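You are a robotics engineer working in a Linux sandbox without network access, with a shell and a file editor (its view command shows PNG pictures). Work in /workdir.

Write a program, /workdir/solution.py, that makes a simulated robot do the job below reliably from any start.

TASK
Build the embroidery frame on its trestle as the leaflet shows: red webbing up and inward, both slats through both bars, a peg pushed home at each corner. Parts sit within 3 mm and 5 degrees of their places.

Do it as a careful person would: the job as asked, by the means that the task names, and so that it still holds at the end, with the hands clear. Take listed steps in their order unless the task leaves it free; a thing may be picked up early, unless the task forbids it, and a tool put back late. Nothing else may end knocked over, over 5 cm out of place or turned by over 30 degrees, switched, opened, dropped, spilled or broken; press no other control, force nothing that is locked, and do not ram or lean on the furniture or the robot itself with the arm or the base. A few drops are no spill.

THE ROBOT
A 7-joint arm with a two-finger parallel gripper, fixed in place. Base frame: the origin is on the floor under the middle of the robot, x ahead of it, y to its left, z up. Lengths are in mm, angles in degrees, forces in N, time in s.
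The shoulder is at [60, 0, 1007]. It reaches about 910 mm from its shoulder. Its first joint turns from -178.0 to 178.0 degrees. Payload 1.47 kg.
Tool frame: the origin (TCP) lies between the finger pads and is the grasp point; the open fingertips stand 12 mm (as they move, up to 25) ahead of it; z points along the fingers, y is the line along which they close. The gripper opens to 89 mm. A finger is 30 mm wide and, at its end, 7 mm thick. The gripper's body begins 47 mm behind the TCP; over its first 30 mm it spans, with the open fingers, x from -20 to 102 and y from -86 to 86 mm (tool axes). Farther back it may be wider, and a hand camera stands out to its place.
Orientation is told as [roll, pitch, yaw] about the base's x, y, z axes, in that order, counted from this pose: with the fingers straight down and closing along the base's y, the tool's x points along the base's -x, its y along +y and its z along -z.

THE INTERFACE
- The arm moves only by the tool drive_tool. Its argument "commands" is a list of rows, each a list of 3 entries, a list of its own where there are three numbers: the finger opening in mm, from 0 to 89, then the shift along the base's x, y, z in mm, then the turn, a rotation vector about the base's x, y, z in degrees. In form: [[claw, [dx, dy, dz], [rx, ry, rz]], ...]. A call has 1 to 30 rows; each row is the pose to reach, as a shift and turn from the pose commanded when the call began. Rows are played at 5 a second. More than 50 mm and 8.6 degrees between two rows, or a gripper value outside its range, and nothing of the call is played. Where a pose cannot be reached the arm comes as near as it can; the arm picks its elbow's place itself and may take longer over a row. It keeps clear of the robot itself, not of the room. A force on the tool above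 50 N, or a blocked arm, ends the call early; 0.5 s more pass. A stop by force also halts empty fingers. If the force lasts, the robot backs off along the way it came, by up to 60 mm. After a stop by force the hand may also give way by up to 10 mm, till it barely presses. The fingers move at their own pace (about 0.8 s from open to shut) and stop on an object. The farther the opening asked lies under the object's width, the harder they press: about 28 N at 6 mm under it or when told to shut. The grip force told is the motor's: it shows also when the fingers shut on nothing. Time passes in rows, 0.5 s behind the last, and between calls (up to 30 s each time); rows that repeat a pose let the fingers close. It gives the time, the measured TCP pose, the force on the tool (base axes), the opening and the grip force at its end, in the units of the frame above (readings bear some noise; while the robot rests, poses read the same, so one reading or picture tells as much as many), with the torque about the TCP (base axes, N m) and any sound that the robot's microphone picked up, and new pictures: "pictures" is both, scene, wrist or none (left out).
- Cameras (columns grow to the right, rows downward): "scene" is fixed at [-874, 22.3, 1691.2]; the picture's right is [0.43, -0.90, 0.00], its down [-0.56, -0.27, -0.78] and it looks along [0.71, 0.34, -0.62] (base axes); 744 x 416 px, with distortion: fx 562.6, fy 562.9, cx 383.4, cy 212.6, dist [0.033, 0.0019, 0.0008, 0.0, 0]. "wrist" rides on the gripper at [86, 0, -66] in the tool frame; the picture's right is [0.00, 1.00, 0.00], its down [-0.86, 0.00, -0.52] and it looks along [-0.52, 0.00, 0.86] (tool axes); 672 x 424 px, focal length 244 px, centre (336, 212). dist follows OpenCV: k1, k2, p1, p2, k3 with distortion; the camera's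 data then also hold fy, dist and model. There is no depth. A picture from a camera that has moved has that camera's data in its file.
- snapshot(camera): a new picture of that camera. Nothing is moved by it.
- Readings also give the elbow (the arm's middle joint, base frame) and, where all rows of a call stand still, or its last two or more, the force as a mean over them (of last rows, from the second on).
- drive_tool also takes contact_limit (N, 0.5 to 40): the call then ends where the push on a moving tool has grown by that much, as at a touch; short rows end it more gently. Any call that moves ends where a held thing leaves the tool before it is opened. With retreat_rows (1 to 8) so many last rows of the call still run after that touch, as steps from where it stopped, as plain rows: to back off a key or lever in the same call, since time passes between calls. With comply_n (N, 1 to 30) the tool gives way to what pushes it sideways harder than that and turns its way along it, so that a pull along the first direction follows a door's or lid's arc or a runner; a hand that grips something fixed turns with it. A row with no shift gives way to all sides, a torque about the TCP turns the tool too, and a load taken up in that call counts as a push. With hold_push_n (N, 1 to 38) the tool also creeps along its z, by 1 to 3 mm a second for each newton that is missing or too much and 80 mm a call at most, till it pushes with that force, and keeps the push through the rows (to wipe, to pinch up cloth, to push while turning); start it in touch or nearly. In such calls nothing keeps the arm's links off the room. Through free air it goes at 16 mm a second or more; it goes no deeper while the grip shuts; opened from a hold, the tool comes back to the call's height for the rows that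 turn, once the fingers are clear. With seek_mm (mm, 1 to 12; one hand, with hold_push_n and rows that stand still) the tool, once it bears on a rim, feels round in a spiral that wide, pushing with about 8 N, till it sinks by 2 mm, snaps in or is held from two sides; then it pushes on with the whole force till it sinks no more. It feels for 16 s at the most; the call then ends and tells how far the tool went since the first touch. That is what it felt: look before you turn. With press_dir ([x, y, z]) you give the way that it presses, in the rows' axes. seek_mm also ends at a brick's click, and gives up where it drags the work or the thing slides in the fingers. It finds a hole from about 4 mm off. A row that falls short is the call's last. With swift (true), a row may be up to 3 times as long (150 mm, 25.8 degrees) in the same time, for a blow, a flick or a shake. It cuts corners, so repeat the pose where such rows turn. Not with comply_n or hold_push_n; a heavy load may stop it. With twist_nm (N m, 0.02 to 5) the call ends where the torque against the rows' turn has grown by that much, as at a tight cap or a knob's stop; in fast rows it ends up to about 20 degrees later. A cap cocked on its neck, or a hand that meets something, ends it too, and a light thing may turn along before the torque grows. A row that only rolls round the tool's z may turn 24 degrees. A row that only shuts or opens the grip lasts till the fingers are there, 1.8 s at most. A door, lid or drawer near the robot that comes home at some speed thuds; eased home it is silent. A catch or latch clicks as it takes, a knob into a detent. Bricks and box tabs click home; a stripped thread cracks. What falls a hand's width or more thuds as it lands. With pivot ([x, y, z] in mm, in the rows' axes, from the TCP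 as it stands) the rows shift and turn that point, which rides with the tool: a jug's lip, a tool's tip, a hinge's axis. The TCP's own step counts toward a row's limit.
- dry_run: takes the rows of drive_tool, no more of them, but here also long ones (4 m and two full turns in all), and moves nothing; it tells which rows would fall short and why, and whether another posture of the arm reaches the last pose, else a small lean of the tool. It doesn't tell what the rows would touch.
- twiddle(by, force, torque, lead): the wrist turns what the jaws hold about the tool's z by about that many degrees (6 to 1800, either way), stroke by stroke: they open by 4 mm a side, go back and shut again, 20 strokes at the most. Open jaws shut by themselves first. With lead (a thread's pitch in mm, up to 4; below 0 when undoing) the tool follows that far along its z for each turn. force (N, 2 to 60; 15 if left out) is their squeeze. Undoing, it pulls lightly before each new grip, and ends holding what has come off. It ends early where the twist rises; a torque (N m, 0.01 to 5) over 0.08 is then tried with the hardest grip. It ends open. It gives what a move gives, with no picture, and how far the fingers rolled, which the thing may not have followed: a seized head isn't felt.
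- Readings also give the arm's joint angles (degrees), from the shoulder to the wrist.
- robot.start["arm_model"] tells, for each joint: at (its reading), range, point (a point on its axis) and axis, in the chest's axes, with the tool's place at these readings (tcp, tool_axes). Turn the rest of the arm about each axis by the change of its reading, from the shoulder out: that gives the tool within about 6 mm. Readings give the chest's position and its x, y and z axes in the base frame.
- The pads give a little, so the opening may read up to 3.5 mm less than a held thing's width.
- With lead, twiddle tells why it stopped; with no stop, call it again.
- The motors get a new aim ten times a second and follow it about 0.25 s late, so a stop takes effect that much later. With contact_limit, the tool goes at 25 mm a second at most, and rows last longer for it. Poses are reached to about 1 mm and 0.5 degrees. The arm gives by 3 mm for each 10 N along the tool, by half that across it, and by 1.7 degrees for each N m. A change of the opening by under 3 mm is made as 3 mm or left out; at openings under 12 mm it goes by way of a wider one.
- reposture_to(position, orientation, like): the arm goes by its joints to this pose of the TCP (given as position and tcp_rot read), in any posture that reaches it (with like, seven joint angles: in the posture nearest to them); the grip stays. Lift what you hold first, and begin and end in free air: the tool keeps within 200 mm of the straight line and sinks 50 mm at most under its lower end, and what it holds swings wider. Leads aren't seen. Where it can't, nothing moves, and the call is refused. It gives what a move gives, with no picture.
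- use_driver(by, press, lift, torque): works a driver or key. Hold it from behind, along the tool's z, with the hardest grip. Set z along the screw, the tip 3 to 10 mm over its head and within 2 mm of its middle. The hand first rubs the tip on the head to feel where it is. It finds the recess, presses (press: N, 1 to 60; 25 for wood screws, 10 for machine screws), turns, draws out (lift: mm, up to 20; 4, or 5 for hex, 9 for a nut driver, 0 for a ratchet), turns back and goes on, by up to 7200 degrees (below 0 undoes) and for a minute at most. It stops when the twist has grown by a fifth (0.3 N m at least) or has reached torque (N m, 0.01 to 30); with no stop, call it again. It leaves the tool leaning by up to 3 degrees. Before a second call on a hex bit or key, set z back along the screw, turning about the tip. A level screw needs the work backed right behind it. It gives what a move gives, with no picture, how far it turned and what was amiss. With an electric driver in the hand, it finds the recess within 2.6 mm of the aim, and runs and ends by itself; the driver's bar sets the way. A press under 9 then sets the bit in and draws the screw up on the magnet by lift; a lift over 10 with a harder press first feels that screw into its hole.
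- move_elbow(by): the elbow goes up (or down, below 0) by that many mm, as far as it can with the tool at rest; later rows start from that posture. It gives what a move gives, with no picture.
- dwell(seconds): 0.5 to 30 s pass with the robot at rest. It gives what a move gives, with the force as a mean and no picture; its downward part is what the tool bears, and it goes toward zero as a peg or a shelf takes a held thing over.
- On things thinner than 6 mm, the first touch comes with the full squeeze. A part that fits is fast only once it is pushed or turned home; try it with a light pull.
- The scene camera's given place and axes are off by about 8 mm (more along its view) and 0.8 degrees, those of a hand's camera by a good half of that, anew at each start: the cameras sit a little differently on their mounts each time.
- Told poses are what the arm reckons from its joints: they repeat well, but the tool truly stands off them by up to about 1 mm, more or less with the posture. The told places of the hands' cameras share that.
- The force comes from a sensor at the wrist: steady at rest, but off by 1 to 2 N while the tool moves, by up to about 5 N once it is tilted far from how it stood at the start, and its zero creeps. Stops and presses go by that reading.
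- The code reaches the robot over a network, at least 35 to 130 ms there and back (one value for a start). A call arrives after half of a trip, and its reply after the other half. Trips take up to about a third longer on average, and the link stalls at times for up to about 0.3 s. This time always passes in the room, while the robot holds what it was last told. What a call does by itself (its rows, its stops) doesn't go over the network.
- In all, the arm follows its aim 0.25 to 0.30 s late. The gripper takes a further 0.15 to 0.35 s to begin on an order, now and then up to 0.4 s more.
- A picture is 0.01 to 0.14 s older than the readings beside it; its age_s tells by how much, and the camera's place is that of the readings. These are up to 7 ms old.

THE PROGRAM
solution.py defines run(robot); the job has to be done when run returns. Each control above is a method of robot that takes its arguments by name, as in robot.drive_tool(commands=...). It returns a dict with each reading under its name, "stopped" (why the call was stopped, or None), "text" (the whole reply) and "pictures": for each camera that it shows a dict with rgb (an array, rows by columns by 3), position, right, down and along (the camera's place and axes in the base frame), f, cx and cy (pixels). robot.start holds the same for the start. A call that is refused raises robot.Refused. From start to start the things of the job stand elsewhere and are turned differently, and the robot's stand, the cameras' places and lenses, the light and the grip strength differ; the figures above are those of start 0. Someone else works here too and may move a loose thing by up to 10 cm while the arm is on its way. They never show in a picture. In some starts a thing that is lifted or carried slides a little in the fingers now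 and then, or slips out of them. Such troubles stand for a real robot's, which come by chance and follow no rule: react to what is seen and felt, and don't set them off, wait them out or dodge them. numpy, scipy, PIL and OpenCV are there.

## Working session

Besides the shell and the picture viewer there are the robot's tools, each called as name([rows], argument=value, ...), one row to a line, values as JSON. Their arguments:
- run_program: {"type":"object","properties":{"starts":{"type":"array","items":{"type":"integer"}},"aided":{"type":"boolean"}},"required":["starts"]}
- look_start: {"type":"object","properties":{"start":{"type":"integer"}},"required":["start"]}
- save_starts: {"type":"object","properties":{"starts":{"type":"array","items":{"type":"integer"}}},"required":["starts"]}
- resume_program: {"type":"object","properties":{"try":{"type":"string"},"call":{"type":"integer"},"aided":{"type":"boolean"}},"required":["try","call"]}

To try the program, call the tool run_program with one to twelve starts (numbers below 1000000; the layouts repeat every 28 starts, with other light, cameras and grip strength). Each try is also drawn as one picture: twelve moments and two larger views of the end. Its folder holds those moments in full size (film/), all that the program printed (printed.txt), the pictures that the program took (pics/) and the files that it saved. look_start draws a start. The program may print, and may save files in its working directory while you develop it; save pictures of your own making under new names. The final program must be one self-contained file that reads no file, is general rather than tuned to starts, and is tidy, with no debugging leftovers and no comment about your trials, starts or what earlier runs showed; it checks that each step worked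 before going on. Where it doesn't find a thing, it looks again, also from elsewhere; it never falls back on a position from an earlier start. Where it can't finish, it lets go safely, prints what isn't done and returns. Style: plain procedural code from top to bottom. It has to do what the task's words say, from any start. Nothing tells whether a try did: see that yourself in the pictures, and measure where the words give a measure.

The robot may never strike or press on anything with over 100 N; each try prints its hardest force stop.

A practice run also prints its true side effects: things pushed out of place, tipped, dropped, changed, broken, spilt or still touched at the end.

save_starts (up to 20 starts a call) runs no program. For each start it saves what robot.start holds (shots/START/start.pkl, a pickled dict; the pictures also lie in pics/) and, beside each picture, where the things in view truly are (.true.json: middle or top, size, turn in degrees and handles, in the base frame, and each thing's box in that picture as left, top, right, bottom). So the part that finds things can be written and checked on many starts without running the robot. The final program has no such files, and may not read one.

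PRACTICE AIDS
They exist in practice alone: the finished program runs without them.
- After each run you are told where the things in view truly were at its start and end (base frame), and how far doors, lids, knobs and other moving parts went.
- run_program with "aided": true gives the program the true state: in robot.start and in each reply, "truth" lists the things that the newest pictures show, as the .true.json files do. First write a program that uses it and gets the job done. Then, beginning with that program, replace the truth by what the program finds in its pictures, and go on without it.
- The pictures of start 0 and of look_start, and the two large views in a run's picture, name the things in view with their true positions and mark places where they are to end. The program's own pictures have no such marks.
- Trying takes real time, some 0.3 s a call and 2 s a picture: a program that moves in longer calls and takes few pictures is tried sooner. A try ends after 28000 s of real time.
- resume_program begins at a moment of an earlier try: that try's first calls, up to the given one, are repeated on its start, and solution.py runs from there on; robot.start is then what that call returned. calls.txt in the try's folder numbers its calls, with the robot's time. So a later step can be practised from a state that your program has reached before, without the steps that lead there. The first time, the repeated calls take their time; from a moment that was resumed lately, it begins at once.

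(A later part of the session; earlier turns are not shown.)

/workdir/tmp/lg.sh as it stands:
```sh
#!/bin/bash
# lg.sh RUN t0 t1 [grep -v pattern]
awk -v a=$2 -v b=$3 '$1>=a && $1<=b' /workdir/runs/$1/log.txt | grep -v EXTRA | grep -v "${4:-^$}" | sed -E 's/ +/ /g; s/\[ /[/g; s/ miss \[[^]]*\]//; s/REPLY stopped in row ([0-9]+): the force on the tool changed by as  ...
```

```bash
cd /workdir; F="see_peg|fit trestle|out_of|fit bar|reposture|easiest|find_parts|fit block|claw 89"; W=150 tmp/lg.sh 026_start41 282 320 "$F" | head -40; echo; W=150 tmp/lg.sh 026_start43 412 445 "$F" | head -40
```

```text
 284 move True limit 6 [142.89 100.5 66.02] [0.05 -0.1 0.2 ] F [0. -2. -0.6] [63 36 22 97 -18 50 93]
 286 claw 34 33.6 F [-0.4 0.1 0.3]
 287 move True [142.19 100.68 149.72] [-0.6 -0.3 -0.3] F [-0.6 0.4 -0.2] [62 30 24 93 -14 61 91]
 288 claw 34 33.6 F [-0.3 0.3 0.3]
 289 reposture [66.09 100.42 149.82] [88 26 2 95 -1 59 90] like off 1.0
 290 look 49 tool [66.59 100.42 149.72 -0.47 -0.49 179.89] gap 33.6
 290 fit slat [49] share 0.96 [133.96 100.8 48.47 -2.79 0.33 -179.8 ] moved [-0.76 -0.39 0.21 0. -2.01 0.38]
 293 move True limit 4 [68.19 100.53 100.92] [0.27 0. 0.47] F [-0.4 0. 0.3] [86 30 3 98 1 52 88]
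 294 look 50 tool [68.29 100.43 100.62 3.14 -0.18 179.87] gap 33.6
 294 fit slat [50] share 1.00 [133.99 100.7 47.84 -3.22 0.33 -179.78] moved [-0.04 0.11 -0.63 0. -0.27 0.01]
 297 move True limit 4 [67.09 101.04 67.02] [-0.94 0.63 -0.11] F [-0.4 0.2 0.3] [86 33 3 99 0 48 88]
 298 claw 0 23.9 F [-0.3 -0.7 0.4]
 298 PICKED slat 6
 299 look 51 tool [67.19 100.74 67.02 -3.14 0.01 -179.68] gap 23.9
 299 fit slat [51] share 1.00 [133.8 100.46 47.29 -2.96 0.22 -179.9 ] moved [0.16 0.62 -0.55 0.07 0.17 -0.12]
 303 move True limit 8 [-4.61 100.07 65.72] [-0.39 -0.34 0.19] F [-0.3 0.2 0. ] [93 34 3 98 -2 48 97]
 304 look 52 tool [-4.21 100.07 65.72 -0.16 0.33 -179.71] gap 23.9
 304 fit slat [52] share 0.99 [63.07 100.1 47.89 -0.22 0.34 -179.82] moved [-0.05 -0.25 -0.32 0.13 -0.15 0.09]
 304 fit trestle [52] share 0.95 [-0.2 -0.43 -0.39 0. -0. -0.04] moved [-0.2 -0.43 -0.39 0. -0. -0.04]
 305 move True [-5.91 100.17 65.62] [0.55 0.36 0.34] F [-0.4 0.3 0.2] [94 34 3 98 -2 48 98]
 306 move True [-6.01 100.17 64.82] [0.41 0.12 -0.27] F [-0.5 0.5 0.7] [94 34 3 98 -3 48 98]
 309 move True limit 6 [-27.01 99.91 65.32] [-0.53 -0.28 0.5 ] F [0.3 0.3 3.4] [95 34 4 97 -3 49 100]
 311 TOUCH row 4
 311 move False limit 6 [-34.61 99.32 65.12] [32.76 -0.59 -0.2 ] F [-0.8 0.3 1.1] [96 34 4 97 -3 49 101]
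 311 MISHAP the slat sticks in the bars
 312 TOUCH row 2
 312 move False limit 3 [-33.71 100.22 65.22] [0.9 0.89 65.2 ] F [-0.4 0. 0.7] [96 35 4 97 -3 49 101]
 313 claw 33.9 34.5 F [-0.2 0.2 0.1]
 314 move True [-33.61 99.31 149.52] [0.1 -0.9 -0.5] F [-0.2 0.3 0.1] [95 28 4 93 -2 60 100]
 316 claw 89 88.8 F [-0.4 0.3 0. ]
 316 easiest 1.10 of 84
 319 reposture [0.06 -78.86 187.78] [105 -20 -6 151 -10 30 17] like off 4.0
 319 look 53 tool [-0.04 -78.86 187.68 15.64 15.77 -89.09] gap 88.8
 319 fit trestle [53] share 0.84 [-0.07 0.29 0.02 0. -0. 0.04] moved [-0.07 0.29 0.02 0. -0. 0.04]
 319 fit bar [53] share 0.71 [-110.03 -0.24 48.01 0.01 0.08 0.1 ] moved [0.03 -0.45 -0.01 0.01 0.08 0.06]
 319 out_of_place left bar 0.4672713429694113
 319 fit trestle [53] share 0.84 [-0.07 0.29 0.02 0. -0. 0.04] moved [-0.07 0.29 0.02 0. -0. 0.04]
 319 fit bar [53] share 0.71 [109.61 0.59 47.99 0.25 -0.11 -179.99] moved [0.33 -0.22 -0.03 0.07 0.16 -0.03]
 319 out_of_place right bar 0.44607979213839677
 319 fit trestle [53] share 0.84 [-0.07 0.29 0.02 0. -0. 0.04] moved [-0.07 0.29 0.02 0. -0. 0.04]

 412 reposture [440.8 65.15 105.29] [15 40 0 88 0 33 0] like off 0.0
 413 look 63 tool [440.58 64.94 105.39 20.75 12.33 -118.25] gap 88.9
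 413 fit block [63] share 0.31 [379.79 -0.96 14.65 -0.03 0.04 0.23] moved [-0.09 -0.56 -0. -0. 0. 0.12]
 413 find_pegs () [[271, 208, 8, 11, -122, -122], [470, 115, 8, 89, 16, 16]]
 413 fit peg [63] share 1.00 [470.28 114.73 7.57 88.89 15.89 15.93] moved [-0.01 -0.02 0.03 -0.06 -0.03 0. ]
 413 plan_peg 4.0 [470. 115. 8. 89. 16. 16.] ((27, 15, np.True_), 'tilt 25', 'skew -0')
 415 claw 27 27.0 F [0.4 -0.3 -0.4]
 418 reposture [471.3 112.61 113.9 ] [10 58 0 53 25 57 113] like off 2.0
 419 look 64 tool [471.02 113.03 114.4 24.1 -16.81 108.27] gap 27.0
 419 fit peg [64] share 1.00 [470.44 114.42 7.54 88.71 15.86 15.96] moved [0.04 -0.04 0.34 -0.18 0.01 0. ]
 422 move True limit 4 [470.95 113.11 61.7 ] [-0.08 0.35 -0.3 ] F [0.6 -0.4 0.3] [10 62 0 54 26 52 111]
 422 look 65 tool [471.02 112.9 61.7 23.63 -16.48 108.35] gap 27.0
 422 fit peg [65] share 1.00 [470.48 114.41 7.5 88.67 16.29 16.39] moved [0.04 -0.04 0.02 0.02 0.55 0. ]
 425 move True limit 4 [471.03 112.63 29. ] [-0.07 -0.14 0.04] F [0.9 -0.2 0.1] [10 65 1 54 26 49 109]
 426 claw 0 14.8 F [0.8 -0.2 0.2]
 426 PICKED peg 3
 428 move True limit 5 [470.89 112.35 31.3 ] [-0.14 -0.28 0.2 ] F [0.8 -0.3 0.1] [10 65 1 54 26 50 109]
 429 move True [471.3 112.75 115.2 ] [0.43 0.42 0.1 ] F [1.3 -0.3 0.2] [10 58 0 52 25 57 112]
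 429 easiest 3.12 of 48
 431 reposture [201.01 75.72 250.35] [40 35 -3 65 -5 82 130] like off 1.0
 433 reposture [91.68 -109.37 157.48] [69 36 -5 92 -35 105 147] like off 2.0
 434 move True [90.77 -108.72 117.68] [-0.52 0.48 -0.27] F [0.4 -0.2 0.1] [69 40 -4 92 -34 102 150]
 434 look 66 tool [90.7 -108.79 117.58 -82.19 21.71 129.05] gap 14.8
 434 fit peg [66] share 1.00 [110.13 -119.71 115.76 0.22 -1.12 149.91] moved [-0.68 -0.28 0.07 -0.44 -0.53 0. ]
 435 move True [90.88 -89.41 114.29] [0.33 -0.33 -0.4 ] F [0.8 -0.2 -0.1] [69 45 -5 86 -35 104 147]
 436 move True [90.11 -88.35 115.19] [-0.56 0.48 0.52] F [0.7 -0.3 -0.2] [69 45 -5 86 -35 104 147]
 437 look 67 tool [90.11 -88.49 115.09 -82.58 23.06 129.34] gap 14.8
 437 fit peg [67] share 0.00 [109.54 -99.44 113.42 0.05 0.39 149.95] moved [-0. 0. 0. -0. 0. 0.]
 437 fit peg [67] share 0.00 [110.76 -100.2 110.58 0.04 0.19 149.95] moved [2.19 0.02 -1.17 -0.15 -0.03 0. ]
 437 fit peg [67] share 0.00 [110.9 -100.12 111.12 12.62 -3.9 149.29] moved [-0.71 -0.11 -0.54 -0.66 2.2 -0. ]
 437 fit peg [67] share 0.00 [111.75 -100.79 108.8 15.52 -4.24 149.09] moved [1.66 0.01 -1.71 -0.34 0.07 -0. ]
 437 fit peg [67] share 0.00 [108.46 -98.79 114.8 -15.64 4.6 149.36] moved [0. 0. 0. -0. 0. 0.]
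 437 fit peg [67] share 0.00 [110.32 -99.9 112.41 -15.85 4.75 149.33] moved [1.59 -0.01 -0.41 0.07 0.18 0. ]
 437 fit peg [67] share 0.00 [106.97 -98.04 107.06 0.05 0.39 149.95] moved [0. -0. 0. -0. 0. 0.]
 437 fit peg [67] share 0.00 [110.1 -99.88 105.39 0.05 0.39 149.95] moved [0. 0. 0. -0. 0. 0.]
 437 fit peg [67] share 0.00 [112.15 -100.95 107.09 12.71 -3.57 149.32] moved [-4.56 -0.1 2.65 -0.4 2.2 -0. ]
 437 fit peg [67] share 0.00 [113.23 -101.78 104.47 12.99 -3.89 149.27] moved [-2.52 0.05 1.24 -0.58 1.94 0. ]
 437 fit peg [67] share 0.00 [105.89 -97.4 108.44 -15.64 4.6 149.36] moved [0. -0. 0. -0. 0. 0.]
 437 fit peg [67] share 0.00 [109.03 -99.24 106.77 -15.64 4.6 149.36] moved [0. -0. -0. -0. 0. 0.]
 437 fit peg [67] share 0.00 [108.22 -98.37 117.07 -0.19 -0.14 149.95] moved [4.6 -0.2 -2.7 -0.42 0.07 -0. ]
```

```bash
cd /workdir; python3 tmp/show.py 026_start43 2.2 -66 -67 170,80,500,380; F="see_peg|fit trestle|out_of|fit bar|fit slat|easiest|find_parts|fit block|claw 89|share 0.00"; W=150 tmp/lg.sh 026_start43 437 495 "$F" | grep -v "^ 437 fit" | head -40
```

```text
 437 look 67 tool [90.11 -88.49 115.09 -82.58 23.06 129.34] gap 14.8
 437 MISHAP the peg has shifted in the fingers
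 438 move True [90.67 -88.93 155.29] [0.56 -0.43 0.2 ] F [0.5 -0.9 0. ] [69 41 -5 85 -35 107 145]
 440 reposture [207.12 86.03 242.15] [40 38 -3 62 -6 82 128] like off 1.0
 441 reposture [470.31 112.89 100.2 ] [8 60 4 52 21 56 113] like off 2.0
 444 move True limit 4 [471.1 112.27 44.8 ] [0.27 -0.57 0. ] F [1. -0.1 0. ] [8 64 4 53 22 51 111]
 447 TOUCH row 11
 447 move False limit 3 [471.1 113.55 29.2 ] [0.28 0.7 0.4 ] F [0.8 -0.2 0.5] [8 66 4 52 22 50 111]
 449 claw 21.8 21.7 F [0.8 -0.4 0. ]
 450 move True [470.8 112.67 147.6 ] [-0.5 -0.78 -2.5 ] F [0.9 -1.2 -1. ] [8 58 3 49 21 62 115]
 452 claw 89 88.5 F [1. -0.2 -0.1]
 452 easiest 0.87 of 90
 455 reposture [-20.28 -54.62 178.68] [57 -1 6 133 -44 34 83] like off 6.0
 455 look 68 tool [-20.07 -54.13 178.38 32.22 18.63 -116.5 ] gap 88.5
 455 see_peg (-1, 1) 0.5
 455 see_peg (1, 1) 0.2
 455 fit trestle [68] share 0.97 [0.43 0.05 -0.21 -0. -0. 0.03] moved [0.43 0.05 -0.21 -0. -0. 0.03]
 455 fit bar [68] share 0.94 [-110.29 0.41 47.94 0.09 0.52 0.06] moved [-0.71 0.41 0.15 0.09 0.52 0.03]
 455 out_of_place left bar 0.9192209728146512
 455 fit trestle [68] share 0.97 [0.43 0.05 -0.21 -0. -0. 0.03] moved [0.43 0.05 -0.21 -0. -0. 0.03]
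 455 fit bar [68] share 0.95 [110.31 0.41 47.89 0.96 0.06 -179.98] moved [0.12 -0.31 0.1 -0.04 0.61 -0.01]
 455 out_of_place right bar 0.3474791891012483
 455 fit trestle [68] share 0.97 [0.43 0.05 -0.21 -0. -0. 0.03] moved [0.43 0.05 -0.21 -0. -0. 0.03]
 455 fit slat [68] share 0.81 [0.39 -99.91 47.7 -0. 0.03 0.15] moved [-0.09 0.04 -0.09 -0. 0.03 0.12]
 455 out_of_place near slat 0.3639638630061146
 455 fit trestle [68] share 0.97 [0.43 0.05 -0.21 -0. -0. 0.03] moved [0.43 0.05 -0.21 -0. -0. 0.03]
 455 fit slat [68] share 0.92 [0.03 100.9 47.94 0.01 0.21 0.05] moved [-0.35 0.85 0.15 0.02 0.21 0.03]
 455 out_of_place far slat 0.9225032614544855
 455 CHECK doubted []
 455 easiest 0.00 of 36
 458 claw 0 0.0 F [0.7 -0.1 -0.1]
 462 reposture [110.44 -99.86 171.99] [46 -1 -3 128 0 54 -107] like off 3.0
 463 move True [109.66 -100.35 147.89] [-0.33 -0.33 0.59] F [0.9 -0.4 0.1] [46 1 -3 130 0 50 -107]
 464 look 69 tool [109.81 -100.35 147.59 0.01 -0.01 14.88] gap 0.0
 464 see_peg (1, -1) inf
 464 MISHAP the near right peg isn't in its hole
 465 claw 10.0 9.9 F [0.9 -0.2 0.1]
 466 move True [109.81 -100.35 149.99] [0. 0. -0.] F [0.8 -0.1 -0.1] [46 1 -3 129 0 50 -107]
 468 claw 89 88.9 F [0.9 -0.1 0.1]
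 468 easiest 0.87 of 90
```

View /workdir/tmp/a.png

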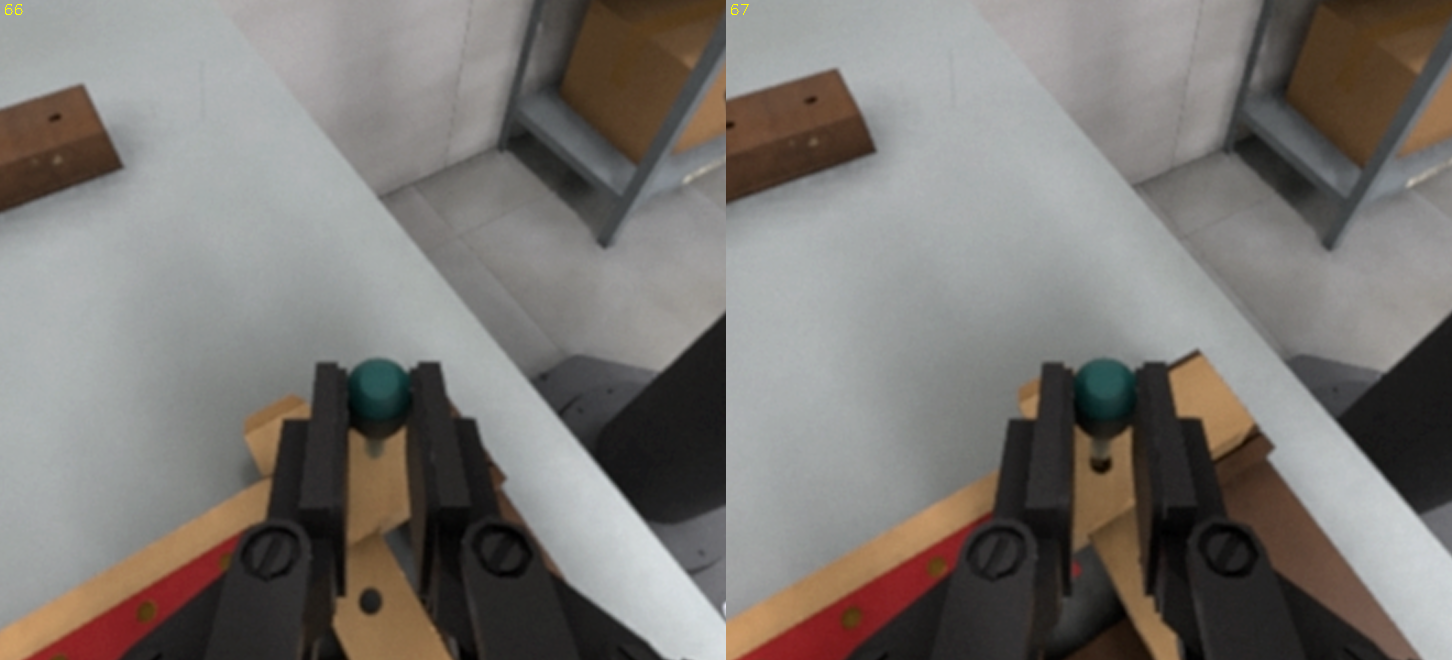

